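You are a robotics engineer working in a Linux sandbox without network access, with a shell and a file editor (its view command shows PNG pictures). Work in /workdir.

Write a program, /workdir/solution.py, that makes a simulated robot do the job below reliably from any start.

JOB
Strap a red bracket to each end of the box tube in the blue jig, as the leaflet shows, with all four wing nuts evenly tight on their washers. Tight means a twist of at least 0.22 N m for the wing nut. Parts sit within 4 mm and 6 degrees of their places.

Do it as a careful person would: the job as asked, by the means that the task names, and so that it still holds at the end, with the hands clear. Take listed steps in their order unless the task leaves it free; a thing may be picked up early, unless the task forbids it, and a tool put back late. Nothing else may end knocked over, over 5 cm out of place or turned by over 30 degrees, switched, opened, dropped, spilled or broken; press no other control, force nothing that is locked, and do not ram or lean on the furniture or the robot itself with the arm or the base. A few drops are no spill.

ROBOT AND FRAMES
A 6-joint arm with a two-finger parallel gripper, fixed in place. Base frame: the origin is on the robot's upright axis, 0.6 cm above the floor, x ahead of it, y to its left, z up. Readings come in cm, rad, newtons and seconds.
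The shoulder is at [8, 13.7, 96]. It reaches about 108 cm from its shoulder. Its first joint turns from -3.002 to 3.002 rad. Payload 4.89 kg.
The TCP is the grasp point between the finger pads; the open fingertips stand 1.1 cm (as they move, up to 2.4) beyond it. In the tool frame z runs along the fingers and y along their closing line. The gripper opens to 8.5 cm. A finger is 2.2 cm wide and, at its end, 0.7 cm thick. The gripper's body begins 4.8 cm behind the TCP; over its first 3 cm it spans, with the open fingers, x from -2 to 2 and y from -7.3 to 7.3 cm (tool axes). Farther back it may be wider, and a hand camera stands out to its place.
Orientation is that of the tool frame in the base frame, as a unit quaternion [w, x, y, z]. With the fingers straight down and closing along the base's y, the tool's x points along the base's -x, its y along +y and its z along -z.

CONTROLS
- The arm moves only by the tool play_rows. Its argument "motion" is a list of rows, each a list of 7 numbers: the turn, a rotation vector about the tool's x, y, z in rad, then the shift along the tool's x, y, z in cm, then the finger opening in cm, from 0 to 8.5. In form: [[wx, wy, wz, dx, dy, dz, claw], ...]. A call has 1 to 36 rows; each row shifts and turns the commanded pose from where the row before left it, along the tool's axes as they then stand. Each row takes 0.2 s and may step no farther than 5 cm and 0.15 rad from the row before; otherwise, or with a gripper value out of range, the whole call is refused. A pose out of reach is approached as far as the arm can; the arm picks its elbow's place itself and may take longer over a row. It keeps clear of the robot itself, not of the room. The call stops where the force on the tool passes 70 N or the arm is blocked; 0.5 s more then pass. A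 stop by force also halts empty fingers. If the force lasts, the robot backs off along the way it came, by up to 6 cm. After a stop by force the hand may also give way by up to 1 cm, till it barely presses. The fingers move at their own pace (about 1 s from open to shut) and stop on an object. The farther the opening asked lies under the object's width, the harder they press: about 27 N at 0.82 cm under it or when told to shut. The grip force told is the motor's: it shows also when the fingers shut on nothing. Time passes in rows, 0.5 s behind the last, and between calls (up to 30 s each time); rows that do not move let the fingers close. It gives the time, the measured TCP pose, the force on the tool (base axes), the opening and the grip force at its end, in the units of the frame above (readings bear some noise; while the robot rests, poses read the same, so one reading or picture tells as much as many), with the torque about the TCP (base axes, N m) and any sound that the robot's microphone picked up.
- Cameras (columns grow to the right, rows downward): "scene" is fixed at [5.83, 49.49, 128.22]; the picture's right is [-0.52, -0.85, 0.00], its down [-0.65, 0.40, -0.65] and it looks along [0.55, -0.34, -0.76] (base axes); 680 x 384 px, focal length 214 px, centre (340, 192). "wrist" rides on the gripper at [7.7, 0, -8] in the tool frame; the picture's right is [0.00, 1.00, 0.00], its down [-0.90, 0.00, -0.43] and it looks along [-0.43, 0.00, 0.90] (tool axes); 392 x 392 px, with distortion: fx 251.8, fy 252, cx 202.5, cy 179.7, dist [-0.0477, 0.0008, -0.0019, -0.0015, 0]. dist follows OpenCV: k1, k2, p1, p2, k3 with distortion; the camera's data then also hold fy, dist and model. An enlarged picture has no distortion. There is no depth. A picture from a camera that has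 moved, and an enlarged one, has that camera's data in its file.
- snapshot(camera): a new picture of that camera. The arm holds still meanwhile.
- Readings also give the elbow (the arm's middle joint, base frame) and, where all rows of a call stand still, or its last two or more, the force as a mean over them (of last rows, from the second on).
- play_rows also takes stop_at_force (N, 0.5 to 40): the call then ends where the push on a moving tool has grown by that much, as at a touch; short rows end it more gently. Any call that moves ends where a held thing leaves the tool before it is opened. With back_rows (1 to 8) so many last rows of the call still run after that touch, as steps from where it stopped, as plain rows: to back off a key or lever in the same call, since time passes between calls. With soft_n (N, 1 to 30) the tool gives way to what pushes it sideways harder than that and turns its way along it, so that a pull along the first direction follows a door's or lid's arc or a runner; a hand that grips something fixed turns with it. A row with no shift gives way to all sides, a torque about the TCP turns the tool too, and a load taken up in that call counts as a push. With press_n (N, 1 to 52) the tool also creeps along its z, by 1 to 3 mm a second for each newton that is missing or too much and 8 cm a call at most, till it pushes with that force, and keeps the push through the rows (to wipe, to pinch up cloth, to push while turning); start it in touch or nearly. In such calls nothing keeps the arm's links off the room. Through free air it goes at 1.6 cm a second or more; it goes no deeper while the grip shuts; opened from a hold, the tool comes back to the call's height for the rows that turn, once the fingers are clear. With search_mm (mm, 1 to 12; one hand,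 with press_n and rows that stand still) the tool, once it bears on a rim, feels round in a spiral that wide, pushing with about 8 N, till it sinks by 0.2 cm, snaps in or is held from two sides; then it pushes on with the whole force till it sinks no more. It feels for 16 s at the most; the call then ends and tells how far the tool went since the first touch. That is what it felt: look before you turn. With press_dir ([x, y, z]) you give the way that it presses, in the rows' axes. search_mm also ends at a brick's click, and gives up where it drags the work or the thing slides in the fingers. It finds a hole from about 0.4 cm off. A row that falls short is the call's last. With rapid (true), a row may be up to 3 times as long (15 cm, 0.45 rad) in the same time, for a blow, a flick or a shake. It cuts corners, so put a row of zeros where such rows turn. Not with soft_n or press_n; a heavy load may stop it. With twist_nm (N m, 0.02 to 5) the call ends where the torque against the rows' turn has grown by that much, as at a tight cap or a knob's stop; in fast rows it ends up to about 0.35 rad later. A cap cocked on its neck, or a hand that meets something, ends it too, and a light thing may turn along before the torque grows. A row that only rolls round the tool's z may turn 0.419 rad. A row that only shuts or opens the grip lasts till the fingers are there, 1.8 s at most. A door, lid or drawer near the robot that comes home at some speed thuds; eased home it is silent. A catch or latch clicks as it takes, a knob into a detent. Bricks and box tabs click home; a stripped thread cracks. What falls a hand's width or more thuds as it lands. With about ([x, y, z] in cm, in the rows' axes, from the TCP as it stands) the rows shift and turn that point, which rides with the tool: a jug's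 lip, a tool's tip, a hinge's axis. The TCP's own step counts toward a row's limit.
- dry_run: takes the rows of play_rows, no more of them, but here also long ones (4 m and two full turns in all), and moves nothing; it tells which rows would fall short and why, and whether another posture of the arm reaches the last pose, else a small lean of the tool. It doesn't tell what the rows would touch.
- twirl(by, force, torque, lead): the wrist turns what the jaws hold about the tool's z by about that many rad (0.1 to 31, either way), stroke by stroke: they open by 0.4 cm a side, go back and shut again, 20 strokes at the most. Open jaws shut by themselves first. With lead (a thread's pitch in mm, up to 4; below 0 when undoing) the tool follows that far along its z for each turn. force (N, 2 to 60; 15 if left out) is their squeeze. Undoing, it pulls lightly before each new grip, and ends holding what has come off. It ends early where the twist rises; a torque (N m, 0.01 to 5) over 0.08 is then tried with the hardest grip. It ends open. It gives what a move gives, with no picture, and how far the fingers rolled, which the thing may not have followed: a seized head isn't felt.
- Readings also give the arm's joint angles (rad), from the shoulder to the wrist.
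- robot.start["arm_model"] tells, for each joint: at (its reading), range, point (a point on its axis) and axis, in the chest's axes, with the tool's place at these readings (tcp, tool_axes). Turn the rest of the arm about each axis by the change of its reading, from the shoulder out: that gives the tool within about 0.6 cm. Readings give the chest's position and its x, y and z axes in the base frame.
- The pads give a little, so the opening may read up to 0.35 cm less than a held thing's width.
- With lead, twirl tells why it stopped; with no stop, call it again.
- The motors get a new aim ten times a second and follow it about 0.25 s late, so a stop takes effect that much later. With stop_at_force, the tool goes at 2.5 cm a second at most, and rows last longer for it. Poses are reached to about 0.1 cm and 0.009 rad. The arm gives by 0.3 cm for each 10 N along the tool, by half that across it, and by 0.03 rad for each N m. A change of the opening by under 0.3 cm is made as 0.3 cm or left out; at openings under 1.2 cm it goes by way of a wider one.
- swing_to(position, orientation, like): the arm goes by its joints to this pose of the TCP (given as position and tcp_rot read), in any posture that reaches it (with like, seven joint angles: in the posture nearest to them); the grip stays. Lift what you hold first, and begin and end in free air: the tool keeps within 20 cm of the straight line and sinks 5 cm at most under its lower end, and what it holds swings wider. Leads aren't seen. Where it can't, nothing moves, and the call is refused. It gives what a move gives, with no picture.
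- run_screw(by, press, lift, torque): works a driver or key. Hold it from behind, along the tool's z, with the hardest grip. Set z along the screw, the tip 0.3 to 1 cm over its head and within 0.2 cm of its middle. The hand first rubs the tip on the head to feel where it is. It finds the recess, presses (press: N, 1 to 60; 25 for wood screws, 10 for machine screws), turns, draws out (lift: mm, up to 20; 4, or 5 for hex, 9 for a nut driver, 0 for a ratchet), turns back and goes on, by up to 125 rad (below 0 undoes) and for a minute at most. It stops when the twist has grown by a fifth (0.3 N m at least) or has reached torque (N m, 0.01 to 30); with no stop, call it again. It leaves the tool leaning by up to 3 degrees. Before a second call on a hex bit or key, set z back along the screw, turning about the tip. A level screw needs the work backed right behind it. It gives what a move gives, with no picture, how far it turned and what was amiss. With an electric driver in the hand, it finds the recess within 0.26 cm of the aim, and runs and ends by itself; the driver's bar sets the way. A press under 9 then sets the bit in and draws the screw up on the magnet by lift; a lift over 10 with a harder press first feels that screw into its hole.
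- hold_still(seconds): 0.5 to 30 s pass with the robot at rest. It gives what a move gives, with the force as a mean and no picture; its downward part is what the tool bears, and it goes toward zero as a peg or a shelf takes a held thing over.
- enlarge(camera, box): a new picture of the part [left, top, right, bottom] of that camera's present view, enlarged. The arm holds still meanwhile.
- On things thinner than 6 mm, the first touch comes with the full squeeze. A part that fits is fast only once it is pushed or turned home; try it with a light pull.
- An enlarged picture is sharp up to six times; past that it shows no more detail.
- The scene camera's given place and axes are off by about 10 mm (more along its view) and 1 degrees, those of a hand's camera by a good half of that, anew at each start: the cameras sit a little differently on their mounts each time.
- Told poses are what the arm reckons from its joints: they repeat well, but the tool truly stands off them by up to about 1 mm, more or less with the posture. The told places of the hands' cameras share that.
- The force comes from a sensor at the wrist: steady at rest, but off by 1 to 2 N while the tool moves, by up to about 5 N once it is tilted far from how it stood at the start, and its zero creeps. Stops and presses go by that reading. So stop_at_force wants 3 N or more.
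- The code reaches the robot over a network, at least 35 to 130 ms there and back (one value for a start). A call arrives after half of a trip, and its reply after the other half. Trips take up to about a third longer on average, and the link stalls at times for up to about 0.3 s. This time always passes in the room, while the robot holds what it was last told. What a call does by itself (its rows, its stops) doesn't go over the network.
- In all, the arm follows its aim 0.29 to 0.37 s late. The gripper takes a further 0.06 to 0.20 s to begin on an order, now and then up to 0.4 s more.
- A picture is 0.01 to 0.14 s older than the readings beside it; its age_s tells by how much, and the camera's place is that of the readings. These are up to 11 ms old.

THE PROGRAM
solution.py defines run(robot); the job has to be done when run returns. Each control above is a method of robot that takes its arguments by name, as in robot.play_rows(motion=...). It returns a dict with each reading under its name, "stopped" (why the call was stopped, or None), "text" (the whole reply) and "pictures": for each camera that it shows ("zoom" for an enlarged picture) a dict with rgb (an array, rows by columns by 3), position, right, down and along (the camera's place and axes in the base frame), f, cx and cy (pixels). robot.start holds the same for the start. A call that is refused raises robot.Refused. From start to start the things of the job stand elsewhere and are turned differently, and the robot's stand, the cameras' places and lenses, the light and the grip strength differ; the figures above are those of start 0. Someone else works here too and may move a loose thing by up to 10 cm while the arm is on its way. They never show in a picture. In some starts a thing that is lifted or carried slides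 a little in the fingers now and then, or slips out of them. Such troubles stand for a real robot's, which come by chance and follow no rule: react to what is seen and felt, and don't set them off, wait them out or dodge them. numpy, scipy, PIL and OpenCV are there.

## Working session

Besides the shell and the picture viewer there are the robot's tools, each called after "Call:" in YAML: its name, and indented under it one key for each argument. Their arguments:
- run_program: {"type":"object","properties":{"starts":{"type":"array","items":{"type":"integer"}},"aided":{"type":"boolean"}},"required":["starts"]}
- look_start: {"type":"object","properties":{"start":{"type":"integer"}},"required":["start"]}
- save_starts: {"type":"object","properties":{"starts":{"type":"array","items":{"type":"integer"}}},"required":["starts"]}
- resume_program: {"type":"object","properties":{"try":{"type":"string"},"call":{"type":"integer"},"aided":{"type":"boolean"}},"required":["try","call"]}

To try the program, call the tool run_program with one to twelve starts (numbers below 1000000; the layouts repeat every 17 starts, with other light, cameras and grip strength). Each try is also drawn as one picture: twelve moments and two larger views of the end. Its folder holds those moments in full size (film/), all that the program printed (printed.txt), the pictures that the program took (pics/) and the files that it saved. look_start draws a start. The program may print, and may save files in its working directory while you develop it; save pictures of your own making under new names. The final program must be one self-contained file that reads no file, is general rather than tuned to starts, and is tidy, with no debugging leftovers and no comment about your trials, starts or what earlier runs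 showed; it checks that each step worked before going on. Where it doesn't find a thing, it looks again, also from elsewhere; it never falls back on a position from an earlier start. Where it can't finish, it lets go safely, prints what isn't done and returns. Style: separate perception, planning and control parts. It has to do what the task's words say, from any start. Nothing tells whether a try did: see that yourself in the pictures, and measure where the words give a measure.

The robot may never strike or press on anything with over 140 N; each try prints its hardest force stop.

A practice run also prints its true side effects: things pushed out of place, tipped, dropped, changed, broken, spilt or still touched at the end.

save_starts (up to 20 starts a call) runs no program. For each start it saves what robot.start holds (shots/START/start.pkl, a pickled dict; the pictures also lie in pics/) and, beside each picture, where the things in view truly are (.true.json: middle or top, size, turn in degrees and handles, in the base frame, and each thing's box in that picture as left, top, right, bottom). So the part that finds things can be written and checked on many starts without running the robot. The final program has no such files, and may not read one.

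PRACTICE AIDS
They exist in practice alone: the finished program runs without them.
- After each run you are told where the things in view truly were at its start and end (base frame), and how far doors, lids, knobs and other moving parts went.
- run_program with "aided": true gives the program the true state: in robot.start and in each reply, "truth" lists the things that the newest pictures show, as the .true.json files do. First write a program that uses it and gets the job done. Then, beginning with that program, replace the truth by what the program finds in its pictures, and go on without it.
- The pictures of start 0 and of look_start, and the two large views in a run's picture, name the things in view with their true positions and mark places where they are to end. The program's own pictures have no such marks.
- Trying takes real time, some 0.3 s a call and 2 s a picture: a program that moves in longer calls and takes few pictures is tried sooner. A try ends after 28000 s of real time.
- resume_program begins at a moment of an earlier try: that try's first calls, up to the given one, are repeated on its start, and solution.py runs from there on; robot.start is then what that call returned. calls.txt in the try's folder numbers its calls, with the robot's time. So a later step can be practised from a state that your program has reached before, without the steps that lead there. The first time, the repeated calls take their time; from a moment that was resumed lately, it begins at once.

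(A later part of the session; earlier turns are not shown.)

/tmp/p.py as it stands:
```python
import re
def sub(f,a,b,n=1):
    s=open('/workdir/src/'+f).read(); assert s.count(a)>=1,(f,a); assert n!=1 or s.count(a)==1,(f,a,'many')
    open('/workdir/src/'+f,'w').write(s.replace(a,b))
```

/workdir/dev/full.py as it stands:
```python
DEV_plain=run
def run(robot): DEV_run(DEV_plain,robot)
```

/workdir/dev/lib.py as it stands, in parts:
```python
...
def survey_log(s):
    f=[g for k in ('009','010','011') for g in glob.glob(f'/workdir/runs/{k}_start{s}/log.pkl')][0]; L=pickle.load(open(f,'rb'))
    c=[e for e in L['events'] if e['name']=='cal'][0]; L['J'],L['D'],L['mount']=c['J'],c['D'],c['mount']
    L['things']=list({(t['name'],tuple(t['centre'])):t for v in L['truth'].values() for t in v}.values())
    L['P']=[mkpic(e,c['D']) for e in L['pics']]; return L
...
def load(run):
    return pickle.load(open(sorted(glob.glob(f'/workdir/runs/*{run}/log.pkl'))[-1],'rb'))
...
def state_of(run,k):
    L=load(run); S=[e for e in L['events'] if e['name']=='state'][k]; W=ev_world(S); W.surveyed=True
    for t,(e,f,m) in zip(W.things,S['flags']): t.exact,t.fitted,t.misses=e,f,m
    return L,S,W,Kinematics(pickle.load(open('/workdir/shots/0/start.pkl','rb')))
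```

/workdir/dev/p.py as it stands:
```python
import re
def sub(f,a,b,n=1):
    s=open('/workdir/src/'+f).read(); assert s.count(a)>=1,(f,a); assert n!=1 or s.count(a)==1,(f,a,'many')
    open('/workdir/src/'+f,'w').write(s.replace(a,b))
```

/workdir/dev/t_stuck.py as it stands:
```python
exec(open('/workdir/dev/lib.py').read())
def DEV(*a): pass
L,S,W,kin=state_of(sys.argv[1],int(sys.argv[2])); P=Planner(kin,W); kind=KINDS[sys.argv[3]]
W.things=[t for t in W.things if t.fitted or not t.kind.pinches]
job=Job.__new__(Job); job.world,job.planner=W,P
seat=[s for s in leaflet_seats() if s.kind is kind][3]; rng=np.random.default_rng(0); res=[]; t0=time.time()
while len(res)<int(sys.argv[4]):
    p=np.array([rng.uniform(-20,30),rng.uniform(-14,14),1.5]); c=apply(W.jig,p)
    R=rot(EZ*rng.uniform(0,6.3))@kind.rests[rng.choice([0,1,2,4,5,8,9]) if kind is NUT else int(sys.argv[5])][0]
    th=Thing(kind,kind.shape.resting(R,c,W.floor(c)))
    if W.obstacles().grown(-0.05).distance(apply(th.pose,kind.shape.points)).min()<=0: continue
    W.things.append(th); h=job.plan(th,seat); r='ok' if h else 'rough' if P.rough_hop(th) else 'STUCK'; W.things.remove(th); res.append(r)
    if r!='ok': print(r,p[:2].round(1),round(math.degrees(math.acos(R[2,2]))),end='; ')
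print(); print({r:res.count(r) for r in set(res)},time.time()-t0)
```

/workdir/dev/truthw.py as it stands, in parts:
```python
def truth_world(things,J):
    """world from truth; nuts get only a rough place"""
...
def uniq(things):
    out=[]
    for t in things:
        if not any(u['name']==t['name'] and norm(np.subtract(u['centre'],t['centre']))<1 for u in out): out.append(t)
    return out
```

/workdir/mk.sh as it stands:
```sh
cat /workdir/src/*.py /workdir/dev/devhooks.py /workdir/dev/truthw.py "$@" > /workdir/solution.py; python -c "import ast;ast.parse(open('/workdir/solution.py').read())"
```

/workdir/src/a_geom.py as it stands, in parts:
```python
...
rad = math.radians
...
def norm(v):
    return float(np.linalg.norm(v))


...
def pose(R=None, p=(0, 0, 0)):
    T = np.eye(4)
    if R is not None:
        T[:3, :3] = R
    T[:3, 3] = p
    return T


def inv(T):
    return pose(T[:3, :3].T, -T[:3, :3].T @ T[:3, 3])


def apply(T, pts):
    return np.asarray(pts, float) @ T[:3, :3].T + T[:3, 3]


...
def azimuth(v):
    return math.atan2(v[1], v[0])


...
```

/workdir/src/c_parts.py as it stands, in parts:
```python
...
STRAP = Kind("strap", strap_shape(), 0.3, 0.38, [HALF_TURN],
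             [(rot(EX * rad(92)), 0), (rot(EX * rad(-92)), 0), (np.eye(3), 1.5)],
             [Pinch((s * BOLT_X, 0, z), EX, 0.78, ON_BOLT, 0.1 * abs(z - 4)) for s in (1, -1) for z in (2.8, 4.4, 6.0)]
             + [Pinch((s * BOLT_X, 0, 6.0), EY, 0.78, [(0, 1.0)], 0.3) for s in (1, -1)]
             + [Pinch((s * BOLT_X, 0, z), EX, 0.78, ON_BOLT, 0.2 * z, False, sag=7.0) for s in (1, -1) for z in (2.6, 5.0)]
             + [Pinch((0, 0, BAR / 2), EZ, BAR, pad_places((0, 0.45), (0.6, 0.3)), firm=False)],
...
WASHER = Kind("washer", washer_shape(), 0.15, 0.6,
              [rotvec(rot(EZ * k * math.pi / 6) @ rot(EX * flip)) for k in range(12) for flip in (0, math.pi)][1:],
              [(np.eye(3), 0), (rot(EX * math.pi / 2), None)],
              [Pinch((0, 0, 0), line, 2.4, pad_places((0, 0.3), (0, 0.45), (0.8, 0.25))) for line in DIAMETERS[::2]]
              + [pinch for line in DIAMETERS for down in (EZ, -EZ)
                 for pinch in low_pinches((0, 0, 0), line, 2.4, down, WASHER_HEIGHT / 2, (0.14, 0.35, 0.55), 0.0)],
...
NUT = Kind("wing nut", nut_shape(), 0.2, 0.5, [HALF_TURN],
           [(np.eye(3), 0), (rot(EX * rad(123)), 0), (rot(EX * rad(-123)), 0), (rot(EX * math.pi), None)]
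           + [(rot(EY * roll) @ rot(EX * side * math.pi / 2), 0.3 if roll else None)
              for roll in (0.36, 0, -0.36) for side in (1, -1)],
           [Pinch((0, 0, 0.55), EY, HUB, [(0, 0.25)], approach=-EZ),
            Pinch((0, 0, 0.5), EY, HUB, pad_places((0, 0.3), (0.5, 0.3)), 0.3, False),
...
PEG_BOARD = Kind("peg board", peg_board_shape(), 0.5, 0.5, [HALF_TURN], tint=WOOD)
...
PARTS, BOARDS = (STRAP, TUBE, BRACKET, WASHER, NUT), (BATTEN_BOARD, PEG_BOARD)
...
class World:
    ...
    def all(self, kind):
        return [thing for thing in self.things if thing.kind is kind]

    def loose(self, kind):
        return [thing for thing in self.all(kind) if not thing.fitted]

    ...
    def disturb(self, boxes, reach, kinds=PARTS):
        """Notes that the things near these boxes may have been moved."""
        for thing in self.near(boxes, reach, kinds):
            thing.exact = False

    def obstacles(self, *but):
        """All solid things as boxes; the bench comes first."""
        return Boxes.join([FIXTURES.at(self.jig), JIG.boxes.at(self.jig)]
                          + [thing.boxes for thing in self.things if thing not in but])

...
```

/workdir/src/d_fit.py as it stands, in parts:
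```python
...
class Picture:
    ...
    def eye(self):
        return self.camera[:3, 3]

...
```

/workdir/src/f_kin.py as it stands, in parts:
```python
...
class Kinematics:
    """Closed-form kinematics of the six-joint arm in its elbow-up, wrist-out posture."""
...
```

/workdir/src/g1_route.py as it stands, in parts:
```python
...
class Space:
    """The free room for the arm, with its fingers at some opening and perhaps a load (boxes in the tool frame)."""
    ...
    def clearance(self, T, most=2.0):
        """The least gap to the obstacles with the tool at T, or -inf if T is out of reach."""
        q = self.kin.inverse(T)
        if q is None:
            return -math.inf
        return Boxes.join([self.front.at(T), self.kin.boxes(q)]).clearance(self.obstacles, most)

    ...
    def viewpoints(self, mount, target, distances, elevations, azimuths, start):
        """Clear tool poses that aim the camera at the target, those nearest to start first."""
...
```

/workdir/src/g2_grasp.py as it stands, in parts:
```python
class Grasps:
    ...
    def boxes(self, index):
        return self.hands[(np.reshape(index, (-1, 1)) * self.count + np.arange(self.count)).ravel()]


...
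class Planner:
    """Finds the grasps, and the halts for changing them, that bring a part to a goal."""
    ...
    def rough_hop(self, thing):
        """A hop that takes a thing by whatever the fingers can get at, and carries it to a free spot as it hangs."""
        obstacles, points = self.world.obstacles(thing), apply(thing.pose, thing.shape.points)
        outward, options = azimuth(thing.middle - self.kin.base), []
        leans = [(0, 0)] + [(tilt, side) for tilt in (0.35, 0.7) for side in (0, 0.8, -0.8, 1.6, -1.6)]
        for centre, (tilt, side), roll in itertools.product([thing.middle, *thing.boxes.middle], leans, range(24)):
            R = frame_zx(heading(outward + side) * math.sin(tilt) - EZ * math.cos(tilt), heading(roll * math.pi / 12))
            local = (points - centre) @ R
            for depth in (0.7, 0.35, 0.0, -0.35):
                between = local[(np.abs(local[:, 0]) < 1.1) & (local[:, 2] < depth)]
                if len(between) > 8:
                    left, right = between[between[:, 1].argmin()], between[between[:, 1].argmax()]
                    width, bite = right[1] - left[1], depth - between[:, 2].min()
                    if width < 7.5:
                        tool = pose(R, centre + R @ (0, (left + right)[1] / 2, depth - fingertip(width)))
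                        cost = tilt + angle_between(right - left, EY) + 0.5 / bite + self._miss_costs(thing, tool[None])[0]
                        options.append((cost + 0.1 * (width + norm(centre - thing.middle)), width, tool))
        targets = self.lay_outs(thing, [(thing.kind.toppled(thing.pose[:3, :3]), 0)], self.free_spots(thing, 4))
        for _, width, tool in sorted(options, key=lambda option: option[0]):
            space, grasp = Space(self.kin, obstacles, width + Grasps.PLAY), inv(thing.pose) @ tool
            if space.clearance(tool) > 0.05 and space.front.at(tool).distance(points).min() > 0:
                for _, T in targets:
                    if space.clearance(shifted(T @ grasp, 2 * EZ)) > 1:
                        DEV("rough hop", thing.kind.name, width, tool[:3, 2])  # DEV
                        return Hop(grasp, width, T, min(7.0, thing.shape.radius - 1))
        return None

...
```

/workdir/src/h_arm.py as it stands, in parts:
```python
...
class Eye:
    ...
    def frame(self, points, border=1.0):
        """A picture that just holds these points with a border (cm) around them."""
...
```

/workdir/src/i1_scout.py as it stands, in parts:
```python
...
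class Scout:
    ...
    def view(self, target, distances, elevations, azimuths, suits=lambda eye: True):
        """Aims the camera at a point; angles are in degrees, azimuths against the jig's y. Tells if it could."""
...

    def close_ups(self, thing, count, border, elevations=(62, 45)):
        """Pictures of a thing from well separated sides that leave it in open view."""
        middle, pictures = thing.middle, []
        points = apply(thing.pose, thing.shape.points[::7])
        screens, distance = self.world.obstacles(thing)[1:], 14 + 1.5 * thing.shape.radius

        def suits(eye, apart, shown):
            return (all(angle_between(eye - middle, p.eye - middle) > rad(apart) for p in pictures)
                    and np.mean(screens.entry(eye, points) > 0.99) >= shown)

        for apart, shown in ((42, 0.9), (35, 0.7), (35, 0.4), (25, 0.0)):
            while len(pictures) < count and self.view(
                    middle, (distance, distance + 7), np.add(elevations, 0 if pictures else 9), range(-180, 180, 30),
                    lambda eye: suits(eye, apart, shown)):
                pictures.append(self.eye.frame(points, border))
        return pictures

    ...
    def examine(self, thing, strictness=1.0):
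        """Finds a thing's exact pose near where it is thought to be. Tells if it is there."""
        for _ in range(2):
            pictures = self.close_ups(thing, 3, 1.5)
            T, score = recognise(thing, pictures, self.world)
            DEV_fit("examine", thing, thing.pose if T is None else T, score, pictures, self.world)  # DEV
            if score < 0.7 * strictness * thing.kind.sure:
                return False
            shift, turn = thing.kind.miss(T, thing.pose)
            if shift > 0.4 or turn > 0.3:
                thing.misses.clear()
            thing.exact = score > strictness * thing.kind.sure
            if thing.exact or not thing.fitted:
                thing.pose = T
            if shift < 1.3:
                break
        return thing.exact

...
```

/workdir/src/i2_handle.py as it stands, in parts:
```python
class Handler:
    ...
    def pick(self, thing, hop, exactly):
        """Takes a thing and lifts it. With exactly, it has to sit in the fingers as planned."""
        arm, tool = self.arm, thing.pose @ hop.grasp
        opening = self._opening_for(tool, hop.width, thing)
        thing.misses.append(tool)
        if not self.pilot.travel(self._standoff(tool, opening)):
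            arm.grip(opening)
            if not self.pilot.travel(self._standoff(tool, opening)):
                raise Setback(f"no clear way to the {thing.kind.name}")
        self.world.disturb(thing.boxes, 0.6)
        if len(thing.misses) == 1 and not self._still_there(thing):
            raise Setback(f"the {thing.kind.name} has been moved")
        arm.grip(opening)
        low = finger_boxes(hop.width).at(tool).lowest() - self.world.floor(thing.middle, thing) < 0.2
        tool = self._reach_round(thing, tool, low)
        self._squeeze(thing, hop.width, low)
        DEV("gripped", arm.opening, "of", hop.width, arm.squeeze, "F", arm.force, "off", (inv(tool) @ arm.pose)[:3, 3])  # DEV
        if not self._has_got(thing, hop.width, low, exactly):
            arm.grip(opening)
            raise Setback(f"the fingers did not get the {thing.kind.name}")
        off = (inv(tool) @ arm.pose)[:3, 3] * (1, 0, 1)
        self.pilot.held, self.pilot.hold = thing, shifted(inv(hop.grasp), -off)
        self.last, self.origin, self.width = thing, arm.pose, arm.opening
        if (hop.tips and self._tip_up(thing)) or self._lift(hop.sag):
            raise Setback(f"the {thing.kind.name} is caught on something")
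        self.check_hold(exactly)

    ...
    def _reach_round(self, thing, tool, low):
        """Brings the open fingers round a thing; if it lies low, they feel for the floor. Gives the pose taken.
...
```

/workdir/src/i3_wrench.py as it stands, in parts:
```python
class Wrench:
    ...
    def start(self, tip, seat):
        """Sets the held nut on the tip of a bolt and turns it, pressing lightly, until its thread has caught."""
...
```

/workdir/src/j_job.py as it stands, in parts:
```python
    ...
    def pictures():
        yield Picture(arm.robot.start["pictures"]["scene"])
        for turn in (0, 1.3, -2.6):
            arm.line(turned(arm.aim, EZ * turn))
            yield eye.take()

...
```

```bash
cd /workdir && cat > dev/t_far.py <<'E'
exec(open('/workdir/dev/lib.py').read())
def DEV(*a): pass
for s in range(17):
    L=survey_log(s); J=L['J']; W=truth_world(uniq(L['things']),J); kin=Kinematics(pickle.load(open(f'/workdir/shots/{s}/start.pkl','rb')))
    print(s,'jig r %.0f'%norm((J[:3,3]-kin.base)[:2]),[(apply(inv(J),n.middle).round().astype(int).tolist(),round(norm((n.middle-kin.base)[:2])),round(math.degrees(math.acos(n.pose[2,2]*.9999)))) for n in W.all(NUT)], 'straps',[round(norm((n.middle-kin.base)[:2])) for n in W.all(STRAP)],'wash',max([round(norm((n.middle-kin.base)[:2])) for n in W.all(WASHER)]))
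E
python dev/t_far.py; python dev/t_nuts.py 4
```

```text
0 jig r 79 [([8, 13, 0], 92, 1), ([12, 15, 0], 95, 123), ([13, 8, 0], 88, 1), ([15, -8, 0], 72, 90)] straps [95, 93] wash 88
1 jig r 64 [([9, 8, 0], 73, 1), ([11, -14, 0], 51, 90), ([31, 13, 0], 84, 90), ([14, -7, 0], 59, 90)] straps [78, 79] wash 76
2 jig r 74 [([16, -16, 0], 62, 90), ([29, 17, 0], 97, 90), ([27, -12, 0], 69, 90), ([10, -11, 0], 65, 90)] straps [86, 88] wash 89
3 jig r 71 [([30, -12, 0], 70, 90), ([5, -13, 0], 59, 90), ([8, 1, 1], 73, 123), ([5, 15, 0], 87, 90)] straps [81, 83] wash 91
4 jig r 79 [([11, -16, 0], 65, 90), ([18, -1, 1], 82, 90), ([30, 11, 0], 97, 123), ([25, 17, 0], 101, 90)] straps [92, 93] wash 94
5 jig r 68 [([11, -9, 0], 61, 90), ([16, 11, 0], 81, 90), ([10, 12, 0], 81, 90), ([19, -16, 0], 57, 90)] straps [80, 81] wash 84
6 jig r 62 [([10, 12, 0], 76, 90), ([4, 15, 0], 77, 90), ([14, 8, 0], 73, 90), ([-5, 0, 1], 62, 123)] straps [76, 76] wash 74
7 jig r 63 [([27, 0, 1], 69, 90), ([21, -13, 0], 54, 90), ([25, -11, 0], 57, 90), ([27, 14, 0], 82, 90)] straps [77, 77] wash 77
8 jig r 76 [([10, -10, 0], 66, 123), ([14, 18, 0], 94, 1), ([12, -3, 1], 73, 123), ([22, 15, 0], 92, 90)] straps [90, 91] wash 82
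9 jig r 77 [([6, 6, 1], 82, 109), ([23, -1, 1], 77, 90), ([11, -14, 0], 63, 90), ([31, -4, 0], 76, 90)] straps [90, 91] wash 87
10 jig r 72 [([30, -3, 0], 78, 90), ([6, 8, 0], 80, 1), ([12, 16, 0], 89, 90), ([29, 13, 0], 91, 90)] straps [86, 85] wash 85
11 jig r 66 [([7, 8, 0], 76, 1), ([19, -13, 0], 64, 88), ([12, -6, 1], 65, 123), ([6, 14, 0], 81, 90)] straps [77, 81] wash 85
12 jig r 71 [([1, 1, 1], 72, 123), ([14, -4, 0], 68, 115), ([24, -1, 1], 74, 90), ([15, 3, 0], 75, 90)] straps [85, 85] wash 85
13 jig r 67 [([32, -7, 0], 69, 1), ([21, 18, 0], 88, 90), ([8, 15, 0], 83, 90), ([13, -5, 1], 64, 139)] straps [80, 81] wash 80
14 jig r 77 [([-1, 14, 0], 91, 90), ([8, 9, 0], 88, 91), ([29, -6, 1], 81, 90), ([15, -7, 0], 74, 90)] straps [89, 90] wash 90
15 jig r 65 [([24, -13, 0], 56, 80), ([7, -12, 0], 53, 90), ([21, 15, 0], 82, 90), ([17, -15, 0], 52, 90)] straps [78, 78] wash 74
16 jig r 72 [([16, 13, 0], 86, 90), ([9, -9, 0], 63, 90), ([9, -15, 0], 57, 90), ([30, 3, 0], 79, 90)] straps [86, 84] wash 80
4 4 [(40,36,3.8,1.4)] [18,-1]>[0,-11]; | [(10,66,3.8,1.9)] [11,-16]>[0,-12]; ROUGH [30,11]>[0,-12]; ROUGH [25,17]>[0,-12];
```

```bash
cd /workdir && sed -i 's/rng.uniform(-20,30),rng.uniform(-14,14)/rng.uniform(-20,33),rng.uniform(-14,19)/' dev/t_stuck.py && (timeout 560 python dev/t_stuck.py 038_start72 30 "wing nut" 70 > /tmp/o1 & timeout 560 python dev/t_stuck.py 038_start60 18 "wing nut" 70 > /tmp/o2; wait; cat /tmp/o1 /tmp/o2)
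```

```text
rough [-19.9  14.3] 90; rough [-1.   4.9] 90; rough [24.1 12. ] 90; rough [27.2 13.1] 123; rough [13.2 17.6] 90; rough [-3.3 -8. ] 90; rough [-12.5   8.1] 90; rough [-15.3  18.4] 90; rough [-3.1 -7.8] 90; rough [-16.2   2.5] 90; rough [ 2.5 18.3] 90; rough [-16.1   1.7] 123; rough [2.5 5.3] 123; rough [-10.7   8.3] 123; rough [-2.5 17.1] 123; rough [14.2  6.2] 90; rough [29. -9.] 90; rough [-12.8  -3.7] 90; rough [ 31.7 -10.5] 123; rough [ 0.9 -6.3] 123; 
{'ok': 50, 'rough': 20} 251.26374316215515
rough [-12.8   9.8] 123; rough [-1.   4.9] 90; rough [13.3 16.6] 90; rough [27.2 13.1] 123; rough [13.2 17.6] 90; rough [ 1.5 16. ] 123; rough [-3.3 -8. ] 90; rough [19.7 14.4] 90; rough [-12.5   8.1] 90; rough [ 1. 16.] 123; rough [-19.7  11.5] 90; rough [-3.1 -7.8] 90; rough [ 5.  16.1] 90; rough [2.5 5.3] 123; rough [-10.7   8.3] 123; rough [-2.5 17.1] 123; rough [14.2  6.2] 90; rough [-12.8  -3.7] 90; rough [ 31.7 -10.5] 123; rough [ 0.9 -6.3] 123; rough [30.8  9.6] 90; rough [12.6  8.9] 123; rough [-7.9  8.9] 123; rough [ 9.9 16.9] 90; rough [26.5 15.5] 123; 
{'ok': 45, 'rough': 25} 188.2085201740265
```

```bash
cd /workdir && python - <<'E'
exec(open('dev/lib.py').read())
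L,S,W,kin=state_of('038_start72',1)
e=L['pics'][49]; mount=inv(e['tool'])@e['camera']
sp=Space(kin,W.obstacles(),8.5); ahead=azimuth(W.jig[:3,1])
for p in [(24.6,17.3,0),(29.9,11.5,0),(30,22,0)]:
  print(p)
  for d in (17,24,31,38):
    print(d,{el:[az for az in range(-180,180,30) if sp.viewpoints(mount,apply(W.jig,p),[d],[rad(el)],[ahead+rad(az)],S['aim'])] for el in (110,100,90,80,71,62,54,45,38,30)})
E
```

```text
(24.6, 17.3, 0)
17 {110: [-180, 120], 100: [], 90: [], 80: [], 71: [], 62: [], 54: [], 45: [-30, 0], 38: [-30], 30: [-30]}
24 {110: [-180, 120], 100: [-180, 120], 90: [-180], 80: [], 71: [], 62: [], 54: [], 45: [-60, -30, 0], 38: [-60, -30, 0], 30: [-60, -30, 0]}
31 {110: [-180, 120], 100: [-180, -150, 120], 90: [-180], 80: [], 71: [], 62: [], 54: [-30, 0], 45: [-60, -30, 0], 38: [-60, -30, 0], 30: [-60, -30, 0]}
38 {110: [-180, -150, 120], 100: [-180, -150, 120], 90: [], 80: [], 71: [], 62: [], 54: [-30, 0], 45: [-60, -30, 0, 30], 38: [-60, -30, 0], 30: [-60, -30, 0]}
(29.9, 11.5, 0)
17 {110: [90, 120], 100: [120], 90: [120], 80: [], 71: [], 62: [], 54: [], 45: [-60], 38: [-60, -30], 30: [-60, -30]}
24 {110: [90, 120], 100: [120], 90: [120], 80: [], 71: [], 62: [], 54: [-60, -30], 45: [-60, -30], 38: [-60, -30], 30: [-60, -30]}
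31 {110: [120], 100: [-180, 120], 90: [-180, 120], 80: [], 71: [], 62: [], 54: [-60, -30, 0], 45: [-60, -30], 38: [-60, -30], 30: [-90, -60, -30]}
38 {110: [-180, -150, 120], 100: [-180, -150, 120], 90: [-180, 120], 80: [], 71: [], 62: [], 54: [-60, -30, 0], 45: [-60, -30, 0, 30], 38: [-60, -30, 0], 30: [-60, -30]}
(30, 22, 0)
17 {110: [], 100: [], 90: [], 80: [], 71: [], 62: [], 54: [], 45: [], 38: [], 30: []}
24 {110: [], 100: [], 90: [], 80: [], 71: [], 62: [], 54: [], 45: [], 38: [-30], 30: [-30]}
31 {110: [120], 100: [], 90: [], 80: [], 71: [], 62: [], 54: [], 45: [-30], 38: [-60, -30], 30: [-60, -30]}
38 {110: [-180, 120], 100: [-180], 90: [], 80: [], 71: [], 62: [], 54: [], 45: [-30, 0], 38: [-60, -30, 0], 30: [-60, -30]}
```

```bash
cd /workdir && grep -n "close_ups" src/*.py; cat src/i3_wrench.py; python - <<'E'
exec(open('/workdir/dev/p.py').read())
sub('i1_scout.py','''    def close_ups(self, thing, count, border, elevations=(62, 45)):
        """Pictures of a thing from well separated sides that leave it in open view."""''','''    def close_ups(self, thing):
        """Up to three pictures of a thing, from well separated sides that leave it in open view."""''')
sub('i1_scout.py','''        for apart, shown in ((42, 0.9), (35, 0.7), (35, 0.4), (25, 0.0)):
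            while len(pictures) < count and self.view(
                    middle, (distance, distance + 7), np.add(elevations, 0 if pictures else 9), range(-180, 180, 30),
                    lambda eye: suits(eye, apart, shown)):
                pictures.append(self.eye.frame(points, border))''','''        for apart, shown in ((42, 0.9), (35, 0.7), (35, 0.4), (25, 0.0)):
            elevations = (62, 45) if shown > 0.5 else (62, 45, 108, 35)
            while len(pictures) < 3 and self.view(
                    middle, (distance, distance + 7), np.add(elevations, 0 if pictures else 9), range(-180, 180, 30),
                    lambda eye: suits(eye, apart, shown)):
                pictures.append(self.eye.frame(points, 1.5))''')
sub('i1_scout.py','self.close_ups(thing, 3, 1.5)','self.close_ups(thing)')
E
python - <<'E'
exec(open('/workdir/dev/lib.py').read())
import inspect
src=open('/workdir/src/g2_grasp.py').read().replace("for tilt in (0.35, 0.7) for side in (0, 0.8, -0.8, 1.6, -1.6)]","for tilt in (0.25,0.4,0.55, 0.7,0.9) for side in (0, 0.4,-0.4,0.8, -0.8, 1.2,-1.2,1.6, -1.6)]")
exec(src)
L,S,W,kin=state_of('038_start72',35)
P=Planner(kin,W); n=W.loose(NUT)[0]; t=time.time(); print(P.rough_hop(n),time.time()-t)
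print(inv(W.jig)@n.pose, n.boxes.clearance(W.all(PEG_BOARD)[0].boxes))
E
```

```text
src/i1_scout.py:48:    def close_ups(self, thing, count, border, elevations=(62, 45)):
src/i1_scout.py:133:            pictures = self.close_ups(thing, 3, 1.5)
class Wrench:
    """Threads wing nuts on and tightens them, with the fingers on the hub between the wings."""

    WIDE = 5.2              # an opening that clears the wings
    ROLL = 2.9              # how far the wrist is rolled either way
    AHEAD = math.pi / 8     # the pads sit this far round the hub, with their edges close behind the wings
    WIND_UP = 0.17          # rad that the grip yields for each N m
    TIGHT = (0.36, 0.65)    # the twists (N m) between which all nuts are to end

    def __init__(self, handler):
        self.handler, self.pilot, self.arm, self.world = handler, handler.pilot, handler.arm, handler.world

    def _roll(self, tool):
        return self.arm.kin.inverse(tool, strict=False)[5]

    def slack(self, nut):
        """The turn that a nut has left to go down to its washer, by the count of its turns."""
        return (nut.pose[2, 3] - self.world.jig[2, 3] - BRACKET_TOP - WASHER_HEIGHT) / LEAD

    def start(self, tip, seat):
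        """Sets the held nut on the tip of a bolt and turns it, pressing lightly, until its thread has caught."""
        arm, pilot, nut = self.arm, self.pilot, self.pilot.held
        tip = turned(tip, EZ * (self._roll(tip @ inv(pilot.hold)) + self.ROLL - 0.3))
        for offset in self.handler.offers(seat.play):
            self.handler.bring(shifted(tip, offset), seat.entry, True)
            if abs(self.handler.lower(shifted(tip, offset), seat.push, 0.5, 1.0)) < 0.4:
                sunk = self._first_turn()
                if sunk is not None:
                    nut.pose = pose(frame_zx(EZ, (arm.pose @ pilot.hold)[:3, 0]), tip[:3, 3] - sunk * EZ)
                    pilot.held, nut.exact, nut.twist, nut.proofs = None, True, 0.0, 0
                    return arm.grip(self.WIDE)
            arm.line(shifted(arm.aim, 0.8 * EZ), 0.5)
        raise Setback(f"the {seat.name} did not catch its thread")

    def _first_turn(self):
        """Gives how far the held nut has gone down its thread in its first turn; None if it is still free.

        Where the sinking leaves a doubt, a pull tells. It has to be light, as the work lies loose in the jig.
        """
        arm = self.arm
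        centre, before = (arm.pose @ self.pilot.hold)[:3, 3], self._roll(arm.pose)
        jammed = arm.play([turned(arm.aim, -EZ * 0.145 * k, centre) for k in range(1, 37)], press_n=5, twist_nm=0.2)
        self.handler.check_hold(False)
        angle, sunk = self._roll(arm.pose) - before, centre[2] - (arm.pose @ self.pilot.hold)[2, 3]
        DEV("first stroke: sunk", sunk, "h", (arm.pose @ self.pilot.hold)[2, 3] - self.world.jig[2, 3], "F", arm.force, arm.torque, "angle", angle)  # DEV
        if jammed:
            arm.play([turned(arm.aim, EZ * (angle + 0.3) * s, centre) for s in eased((angle + 0.3) / 0.14)], press_n=2)
        elif sunk > 0.7 * LEAD * angle:
            return LEAD * angle
        seated = arm.pose
        arm.line(seated)
        if not arm.feel(shifted(seated, 0.6 * EZ), 3.0):
            return None
        arm.line(seated)
        return 0.0 if jammed else max(sunk, 0.0)

    def _grasp(self, nut):
        """Shuts the fingers on a nut's hub, with the wrist rolled back as far as the wings allow.

        Gives what the sensor read for the twist while the fingers were still open.
        """
        arm = self.arm
        place = nut.pose[:3, 3] + EZ * (0.42 + fingertip(HUB))
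        tool = min((pose(frame_zx(-EZ, s * nut.pose[:3, 0]) @ rot(EZ * self.AHEAD), place) for s in (1, -1)),
                   key=lambda T: (self._roll(T) + self.ROLL) % (2 * math.pi))
        if arm.claw != self.WIDE:
            arm.grip(self.WIDE)
        if gap(arm.pose, tool)[0] < 1:
            back = self._roll(arm.aim) - self._roll(tool)
            arm.play([tool @ pose(rot(EZ * back * (1 - s))) for s in eased(abs(back) / 0.4)] + [tool])
        else:
            self.leave()
            if not self.pilot.travel(shifted(tool, 3 * EZ)) or arm.feel(tool, 6.0, 0.0):
                raise Setback("the fingers did not get round a wing nut")
        zero = arm.torque[2]
        arm.grip(0)
        DEV("hub", arm.opening, "F", arm.force, arm.torque, "off", (inv(tool) @ arm.pose)[:3, 3], "roll", self._roll(arm.pose))  # DEV
        if abs(arm.opening - HUB) > 0.25:
            arm.grip(self.WIDE)
            raise Setback("a wing nut is not on its bolt as it should be")
        return zero

    def _turn(self, nut, angle, step, **options):
        """Turns the nut in the fingers clockwise, and keeps count."""
        arm = self.arm
        before, count = self._roll(arm.pose), math.ceil(abs(angle) / step)
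        arm.play([arm.aim @ pose(rot(EZ * angle * k / count)) for k in (*range(1, count + 1), count, count)], **options)
        done = self._roll(arm.pose) - before
        self._count(nut, done)
        DEV("turned", done, "slack", self.slack(nut), "F", arm.force, arm.torque, arm.opening)  # DEV

    @staticmethod
    def _count(nut, angle):
        nut.pose = shifted(turned(nut.pose, -EZ * angle), -EZ * LEAD * angle)

    def run_down(self, nut):
        """Runs a nut down until it is just short of its washer, or gets stiff."""
        stiff = False
        while self.slack(nut) > 1.6 and not stiff:
            self._grasp(nut)
            press = {"press_n": 4} if nut.pose[2, 3] - self.world.jig[2, 3] > THREAD_TOP - 0.09 else {}
            self._turn(nut, min(self.slack(nut) - 0.9, self.ROLL - self._roll(self.arm.aim)), 0.3, twist_nm=0.2, **press)
            stiff = bool(self.arm.stopped)
            self.arm.grip(self.WIDE)
        self.leave()

    def tighten(self, nut):
        """Gives a nut its next share of the tightening, in small steps, or eases it if it is too tight."""
        arm, (least, most) = self.arm, self.TIGHT
        if self.slack(nut) < -25:
            raise Impasse("a wing nut turns without getting tight")
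        self.run_down(nut)
        zero, before = self._grasp(nut), self.slack(nut)
        share = float(np.clip(before - 0.2, 0.7, 1.4))
        for _ in range(8):
            left = share - before + self.slack(nut)
            self._turn(nut, min(left, float(np.clip(0.8 * (least + 0.1 - nut.twist), 0.08, 0.36))), 0.06)
            nut.twist = arm.torque[2] - zero
            if nut.twist > least or share - before + self.slack(nut) < 0.05:
                break
        nut.proofs = nut.proofs + 1 if least < nut.twist < most and self.slack(nut) < 5 else 0
        DEV("TIGHT", apply(inv(self.world.jig), nut.pose[:3, 3])[:2].round(), nut.twist, "slack", self.slack(nut) + self.WIND_UP * nut.twist)  # DEV
        if nut.twist > most:
            self._turn(nut, max(-0.45, -self.ROLL - 0.1 - self._roll(arm.aim)), 0.06)
            nut.twist = least
        self._count(nut, -self.WIND_UP * (arm.torque[2] - zero))
        arm.grip(self.WIDE)

    def leave(self):
        """Lifts the open fingers off whatever nut they are round."""
        if self.pilot.space().clearance(self.arm.aim) < 1:
            self.arm.line(shifted(self.arm.aim, 3.5 * EZ), 1.5)


rough hop wing nut 1.9383322894486263 [ 0.494 -0.17  -0.853]
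Hop(grasp=array([[ 0.776,  0.586, -0.234, -0.395],
       [-0.619,  0.636, -0.461,  1.563],
       [-0.121,  0.502,  0.856, -1.023],
       [ 0.   ,  0.   ,  0.   ,  1.   ]]), width=np.float64(1.9383322894486263), target=array([[-0.45 ,  0.486,  0.749, 54.555],
       [ 0.893,  0.245,  0.377, 46.224],
       [-0.   ,  0.839, -0.545, 75.876],
       [ 0.   ,  0.   ,  0.   ,  1.   ]]), sag=1.0160171130226052, last=False, tips=False) 1.4662055969238281
[[-0.75   0.36   0.555 30.324]
 [ 0.661  0.408  0.629 11.082]
 [-0.     0.839 -0.545  0.442]
 [ 0.     0.     0.     1.   ]] -0.44582730540074245
```

```bash
cd /workdir && python - <<'E'
exec(open('/workdir/dev/p.py').read())
sub('g2_grasp.py',"for tilt in (0.35, 0.7) for side in (0, 0.8, -0.8, 1.6, -1.6)]","for tilt in (0.25, 0.4, 0.55, 0.7, 0.9) for side in np.linspace(-1.6, 1.6, 9)]")
sub('i2_handle.py','''        tool = self._reach_round(thing, tool, low)
''','''        self.world.disturb(thing.boxes, 0.6, BOARDS if low else ())
        tool = self._reach_round(thing, tool, low)
''')
E
sh mk.sh dev/full.py
```

```text
(no output)
```

Call:
run_program:
  starts: [62,63,64,65]

```text
start 62: the program ran to its end; ended at 1666 s after 873 calls; force stops 0; side effects: none; picture: runs/039_start62/film.png
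truly, at the start (base frame, cm): box tube middle [87.1, 20.1, 76.2], turned -50.0 degrees; black bolt strap middle [81.7, -13.2, 73.7], turned -88.0 degrees; red angle bracket middle [75.1, 3.9, 77.0], turned -175.0 degrees; large washer middle [69.8, -43.7, 75.5], turned 175.0 degrees; large washer middle [69.3, -49.6, 75.5], turned 175.0 degrees; black bolt strap middle [81.7, -29.7, 73.7], turned -91.0 degrees; red angle bracket middle [75.7, -3.6, 77.0], turned -175.0 degrees; large washer middle [74.8, -44.1, 75.5], turned 175.0 degrees; large washer middle [74.3, -50.1, 75.5], turned 175.0 degrees; wing nut middle [76.5, -28.9, 74.2], turned -77.0 degrees; wing nut middle [55.6, -40.4, 74.1], turned -22.0 degrees; wing nut middle [62.3, -33.5, 74.7], turned 160.0 degrees; wing nut middle [82.0, -27.7, 74.0], turned 23.0 degrees; square picket middle [58.1, -60.1, 83.9], turned -90.0 degrees; square picket middle [62.6, -60.0, 83.9], turned -90.0 degrees; square picket middle [67.1, -60.0, 83.9], turned -90.0 degrees
truly, at the end (base frame, cm): box tube middle [67.9, -21.5, 77.2], turned -90.0 degrees; black bolt strap middle [67.9, -12.2, 77.7], turned -1.0 degrees; red angle bracket middle [68.0, -31.2, 78.6], turned -1.0 degrees; large washer middle [72.0, -12.2, 80.6], turned -82.0 degrees; large washer middle [72.0, -30.9, 80.6], turned -95.0 degrees; black bolt strap middle [67.9, -30.9, 77.7], turned 180.0 degrees; red angle bracket middle [67.9, -12.0, 78.6], turned 179.0 degrees; large washer middle [63.8, -12.1, 80.6], turned -51.0 degrees; large washer middle [63.8, -30.9, 80.6], turned 176.0 degrees; wing nut middle [72.0, -30.9, 81.7], turned -94.0 degrees; wing nut middle [63.8, -30.9, 81.7], turned -98.0 degrees; wing nut middle [72.0, -12.2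, 81.7], turned 100.0 degrees; wing nut middle [63.8, -12.1, 81.7], turned -79.0 degrees; batten board middle [75.4, 0.8, 75.9], turned -85.0 degrees; leaflet middle [94.5, -28.7, 87.9], turned -86.0 degrees; peg board middle [67.0, -46.4, 74.5], turned -95.0 degrees
Both brackets are strapped on, and all four wing nuts are tight.

start 63: the program ran to its end; ended at 4198 s after 1724 calls; force stops 5, the hardest at 80 N; side effects: rail nut3 on the floor; picture: runs/039_start63/film.png
truly, at the start (base frame, cm): box tube middle [24.4, 78.7, 76.5], turned 111.0 degrees; black bolt strap middle [57.0, 68.5, 74.0], turned -62.0 degrees; red angle bracket middle [33.2, 63.4, 77.3], turned -133.0 degrees; large washer middle [72.7, 41.3, 75.8], turned -135.0 degrees; large washer middle [76.9, 37.0, 75.8], turned -135.0 degrees; black bolt strap middle [70.7, 55.7, 74.0], turned -48.0 degrees; red angle bracket middle [38.6, 58.3, 77.3], turned -133.0 degrees; large washer middle [76.2, 44.8, 75.8], turned -135.0 degrees; large washer middle [80.5, 40.5, 75.8], turned -135.0 degrees; wing nut middle [56.3, 50.9, 75.0], turned -122.0 degrees; wing nut middle [62.3, 37.9, 74.3], turned 108.0 degrees; wing nut middle [71.3, 33.8, 75.6], turned 101.0 degrees; wing nut middle [67.5, 42.8, 74.3], turned -54.0 degrees; batten board middle [35.5, 61.3, 76.2], turned -43.0 degrees
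truly, at the end (base frame, cm): box tube middle [54.9, 51.6, 77.6], turned -46.0 degrees; black bolt strap middle [48.4, 58.3, 78.0], turned 43.0 degrees; red angle bracket middle [61.5, 44.9, 79.0], turned 44.0 degrees; large washer middle [64.2, 47.8, 81.0], turned 22.0 degrees; black bolt strap middle [61.2, 45.0, 78.0], turned -136.0 degrees; red angle bracket middle [37.1, 44.3, 75.4], turned -104.0 degrees; large washer middle [41.5, 58.0, 74.8], turned 58.0 degrees; large washer middle [58.3, 42.2, 81.0], turned -37.0 degrees; wing nut middle [51.5, 61.0, 82.1], turned -100.0 degrees; wing nut middle [45.4, 55.5, 82.1], turned 79.0 degrees; wing nut middle [64.2, 47.8, 82.1], turned 66.0 degrees; wing nut middle [17.5, 19.8, 0.5], turned 148.0 degrees; peg board middle [72.9, 37.6, 74.8], turned -47.0 degrees; batten board middle [35.4, 61.3, 76.2], turned -43.0 degrees; leaflet middle [69.2, 75.7, 88.2], turned -48.0 degrees; railing post middle [88.0, 30.1, 83.3], turned -46.0 degrees
Setback: the tube has been moved.
Setback: the wing nut slipped out of the fingers.
Setback: the fingers did not get the wing nut.
Setback: the fingers did not get the wing nut.
Setback: the fingers did not get the wing nut.
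Setback: the fingers did not get the wing nut.
Setback: a wing nut is not where it was.
Setback: the fingers met something on their way round the wing nut.
Setback: the fingers met something on their way round the wing nut.
Setback: the fingers met something on their way round the wing nut.
Setback: the fingers met something on their way round the wing nut.
Setback: the fingers met something on their way round the wing nut.
Setback: the fingers met something on their way round the wing nut.
Setback: the fingers met something on their way round the wing nut.
Setback: the fingers met something on their way round the wing nut.
Setback: the fingers met something on their way round the wing nut.
Setback: the fingers met something on their way round the wing nut.
Setback: the fingers met something on their way round the wing nut.
Setback: the fingers did not get the wing nut.
Setback: the fingers did not get the wing nut.
Setback: the wing nut has been moved.
Setback: a wing nut is not where it was.
Stopped: no loose wing nut was found.
Not done: the right front wing nut is not in its place; the left rear wing nut is not tight; the left front wing nut is not tight; the right rear wing nut is not tight.

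start 64: the program ran to its end; ended at 954 s after 479 calls; force stops 0; side effects: none; picture: runs/039_start64/film.png
truly, at the start (base frame, cm): box tube middle [46.0, 76.5, 77.2], turned 9.0 degrees; black bolt strap middle [63.9, 55.1, 74.8], turned -52.0 degrees; red angle bracket middle [44.1, 52.2, 78.0], turned -116.0 degrees; large washer middle [76.8, 18.0, 76.5], turned -145.0 degrees; large washer middle [80.2, 13.1, 76.5], turned -145.0 degrees; black bolt strap middle [78.4, 35.2, 74.8], turned -59.0 degrees; red angle bracket middle [50.9, 48.9, 78.0], turned -116.0 degrees; large washer middle [80.9, 20.8, 76.5], turned -145.0 degrees; wing nut middle [75.4, 4.1, 75.3], turned -108.0 degrees; wing nut middle [89.4, 27.0, 75.1], turned 34.0 degrees; wing nut middle [80.0, 36.5, 75.1], turned 66.0 degrees; wing nut middle [66.6, 20.6, 75.6], turned 76.0 degrees; square picket middle [76.5, -3.1, 84.9], turned -56.0 degrees; square picket middle [80.2, -0.6, 84.9], turned -56.0 degrees; square picket middle [83.9, 2.0, 84.9], turned -56.0 degrees; square picket middle [87.6, 4.5, 84.9], turned -56.0 degrees
truly, at the end (base frame, cm): box tube middle [63.0, 34.3, 78.3], turned -56.0 degrees; black bolt strap middle [57.7, 42.0, 78.7], turned 34.0 degrees; red angle bracket middle [60.2, 40.0, 83.4], turned 126.0 degrees; large washer middle [76.8, 18.0, 76.5], turned -145.0 degrees; large washer middle [80.2, 13.1, 76.5], turned -145.0 degrees; black bolt strap middle [68.3, 26.6, 78.7], turned 34.0 degrees; red angle bracket middle [57.6, 42.3, 79.7], turned -146.0 degrees; large washer middle [80.9, 20.8, 76.5], turned -145.0 degrees; large washer middle [84.3, 15.9, 76.5], turned -145.0 degrees; wing nut middle [75.4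, 4.1, 75.3], turned -108.0 degrees; wing nut middle [89.4, 27.0, 75.1], turned 34.0 degrees; wing nut middle [59.0, 18.9, 75.3], turned 66.0 degrees; wing nut middle [53.7, 27.5, 74.9], turned 5.0 degrees; batten board middle [47.0, 50.8, 76.9], turned -26.0 degrees; leaflet middle [84.6, 52.2, 89.0], turned -55.0 degrees; peg board middle [76.5, 14.1, 75.5], turned -55.0 degrees
Setback: a move was cut short (stopped in row 17: the held thing left the tool; the commanded pose is now the measured one).
Setback: a bracket is not where it was.
Stopped: no loose bracket was found.
Not done: the right bracket is not in its place; the left rear washer is not in its place; the left front washer is not in its place; the right rear washer is not in its place; the right front washer is not in its place; the left rear wing nut is not in its place; the left front wing nut is not in its place; the right rear wing nut is not in its place; the right front wing nut is not in its place.

start 65: the program ran to its end; ended at 1845 s after 949 calls; force stops 0; side effects: none; picture: runs/039_start65/film.png
truly, at the start (base frame, cm): box tube middle [33.8, 76.0, 77.1], turned 72.0 degrees; black bolt strap middle [71.7, 59.8, 74.6], turned -47.0 degrees; red angle bracket middle [53.9, 71.3, 77.9], turned -156.0 degrees; large washer middle [83.7, 28.8, 76.4], turned -134.0 degrees; black bolt strap middle [80.5, 50.4, 74.6], turned -46.0 degrees; red angle bracket middle [57.0, 64.5, 77.9], turned -156.0 degrees; large washer middle [87.1, 32.4, 76.4], turned -134.0 degrees; wing nut middle [77.7, 56.8, 74.8], turned -145.0 degrees; wing nut middle [80.9, 45.3, 76.2], turned 83.0 degrees; wing nut middle [84.0, 19.9, 76.1], turned 148.0 degrees; wing nut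 middle [73.0, 28.8, 74.9], turned 122.0 degrees; square picket middle [87.3, 10.2, 84.8], turned -47.0 degrees; square picket middle [90.6, 13.2, 84.8], turned -47.0 degrees; square picket middle [94.0, 16.3, 84.8], turned -47.0 degrees
truly, at the end (base frame, cm): box tube middle [68.6, 45.2, 78.1], turned 132.0 degrees; black bolt strap middle [62.2, 52.1, 78.6], turned 42.0 degrees; red angle bracket middle [75.2, 38.2, 79.5], turned 42.0 degrees; large washer middle [59.1, 49.4, 81.5], turned -121.0 degrees; large washer middle [71.9, 35.6, 81.5], turned -55.0 degrees; black bolt strap middle [74.9, 38.3, 78.6], turned -138.0 degrees; red angle bracket middle [62.1, 52.3, 79.5], turned -138.0 degrees; large washer middle [65.3, 54.9, 81.5], turned -71.0 degrees; large washer middle [78.0, 41.1, 81.5], turned -27.0 degrees; wing nut middle [65.3, 54.8, 82.7], turned 157.0 degrees; wing nut middle [59.2, 49.4, 82.7], turned 163.0 degrees; wing nut middle [71.9, 35.6, 82.7], turned -39.0 degrees; wing nut middle [78.0, 41.1, 82.7], turned -34.0 degrees; leaflet middle [89.4, 61.8, 88.8], turned -45.0 degrees; batten board middle [55.2, 68.4, 76.8], turned -66.0 degrees; peg board middle [82.8, 24.9, 75.4], turned -46.0 degrees
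Setback: no clear way to the wing nut.
Setback: no clear way to the wing nut.
Setback: the fingers did not get the wing nut.
Both brackets are strapped on, and all four wing nuts are tight.
```

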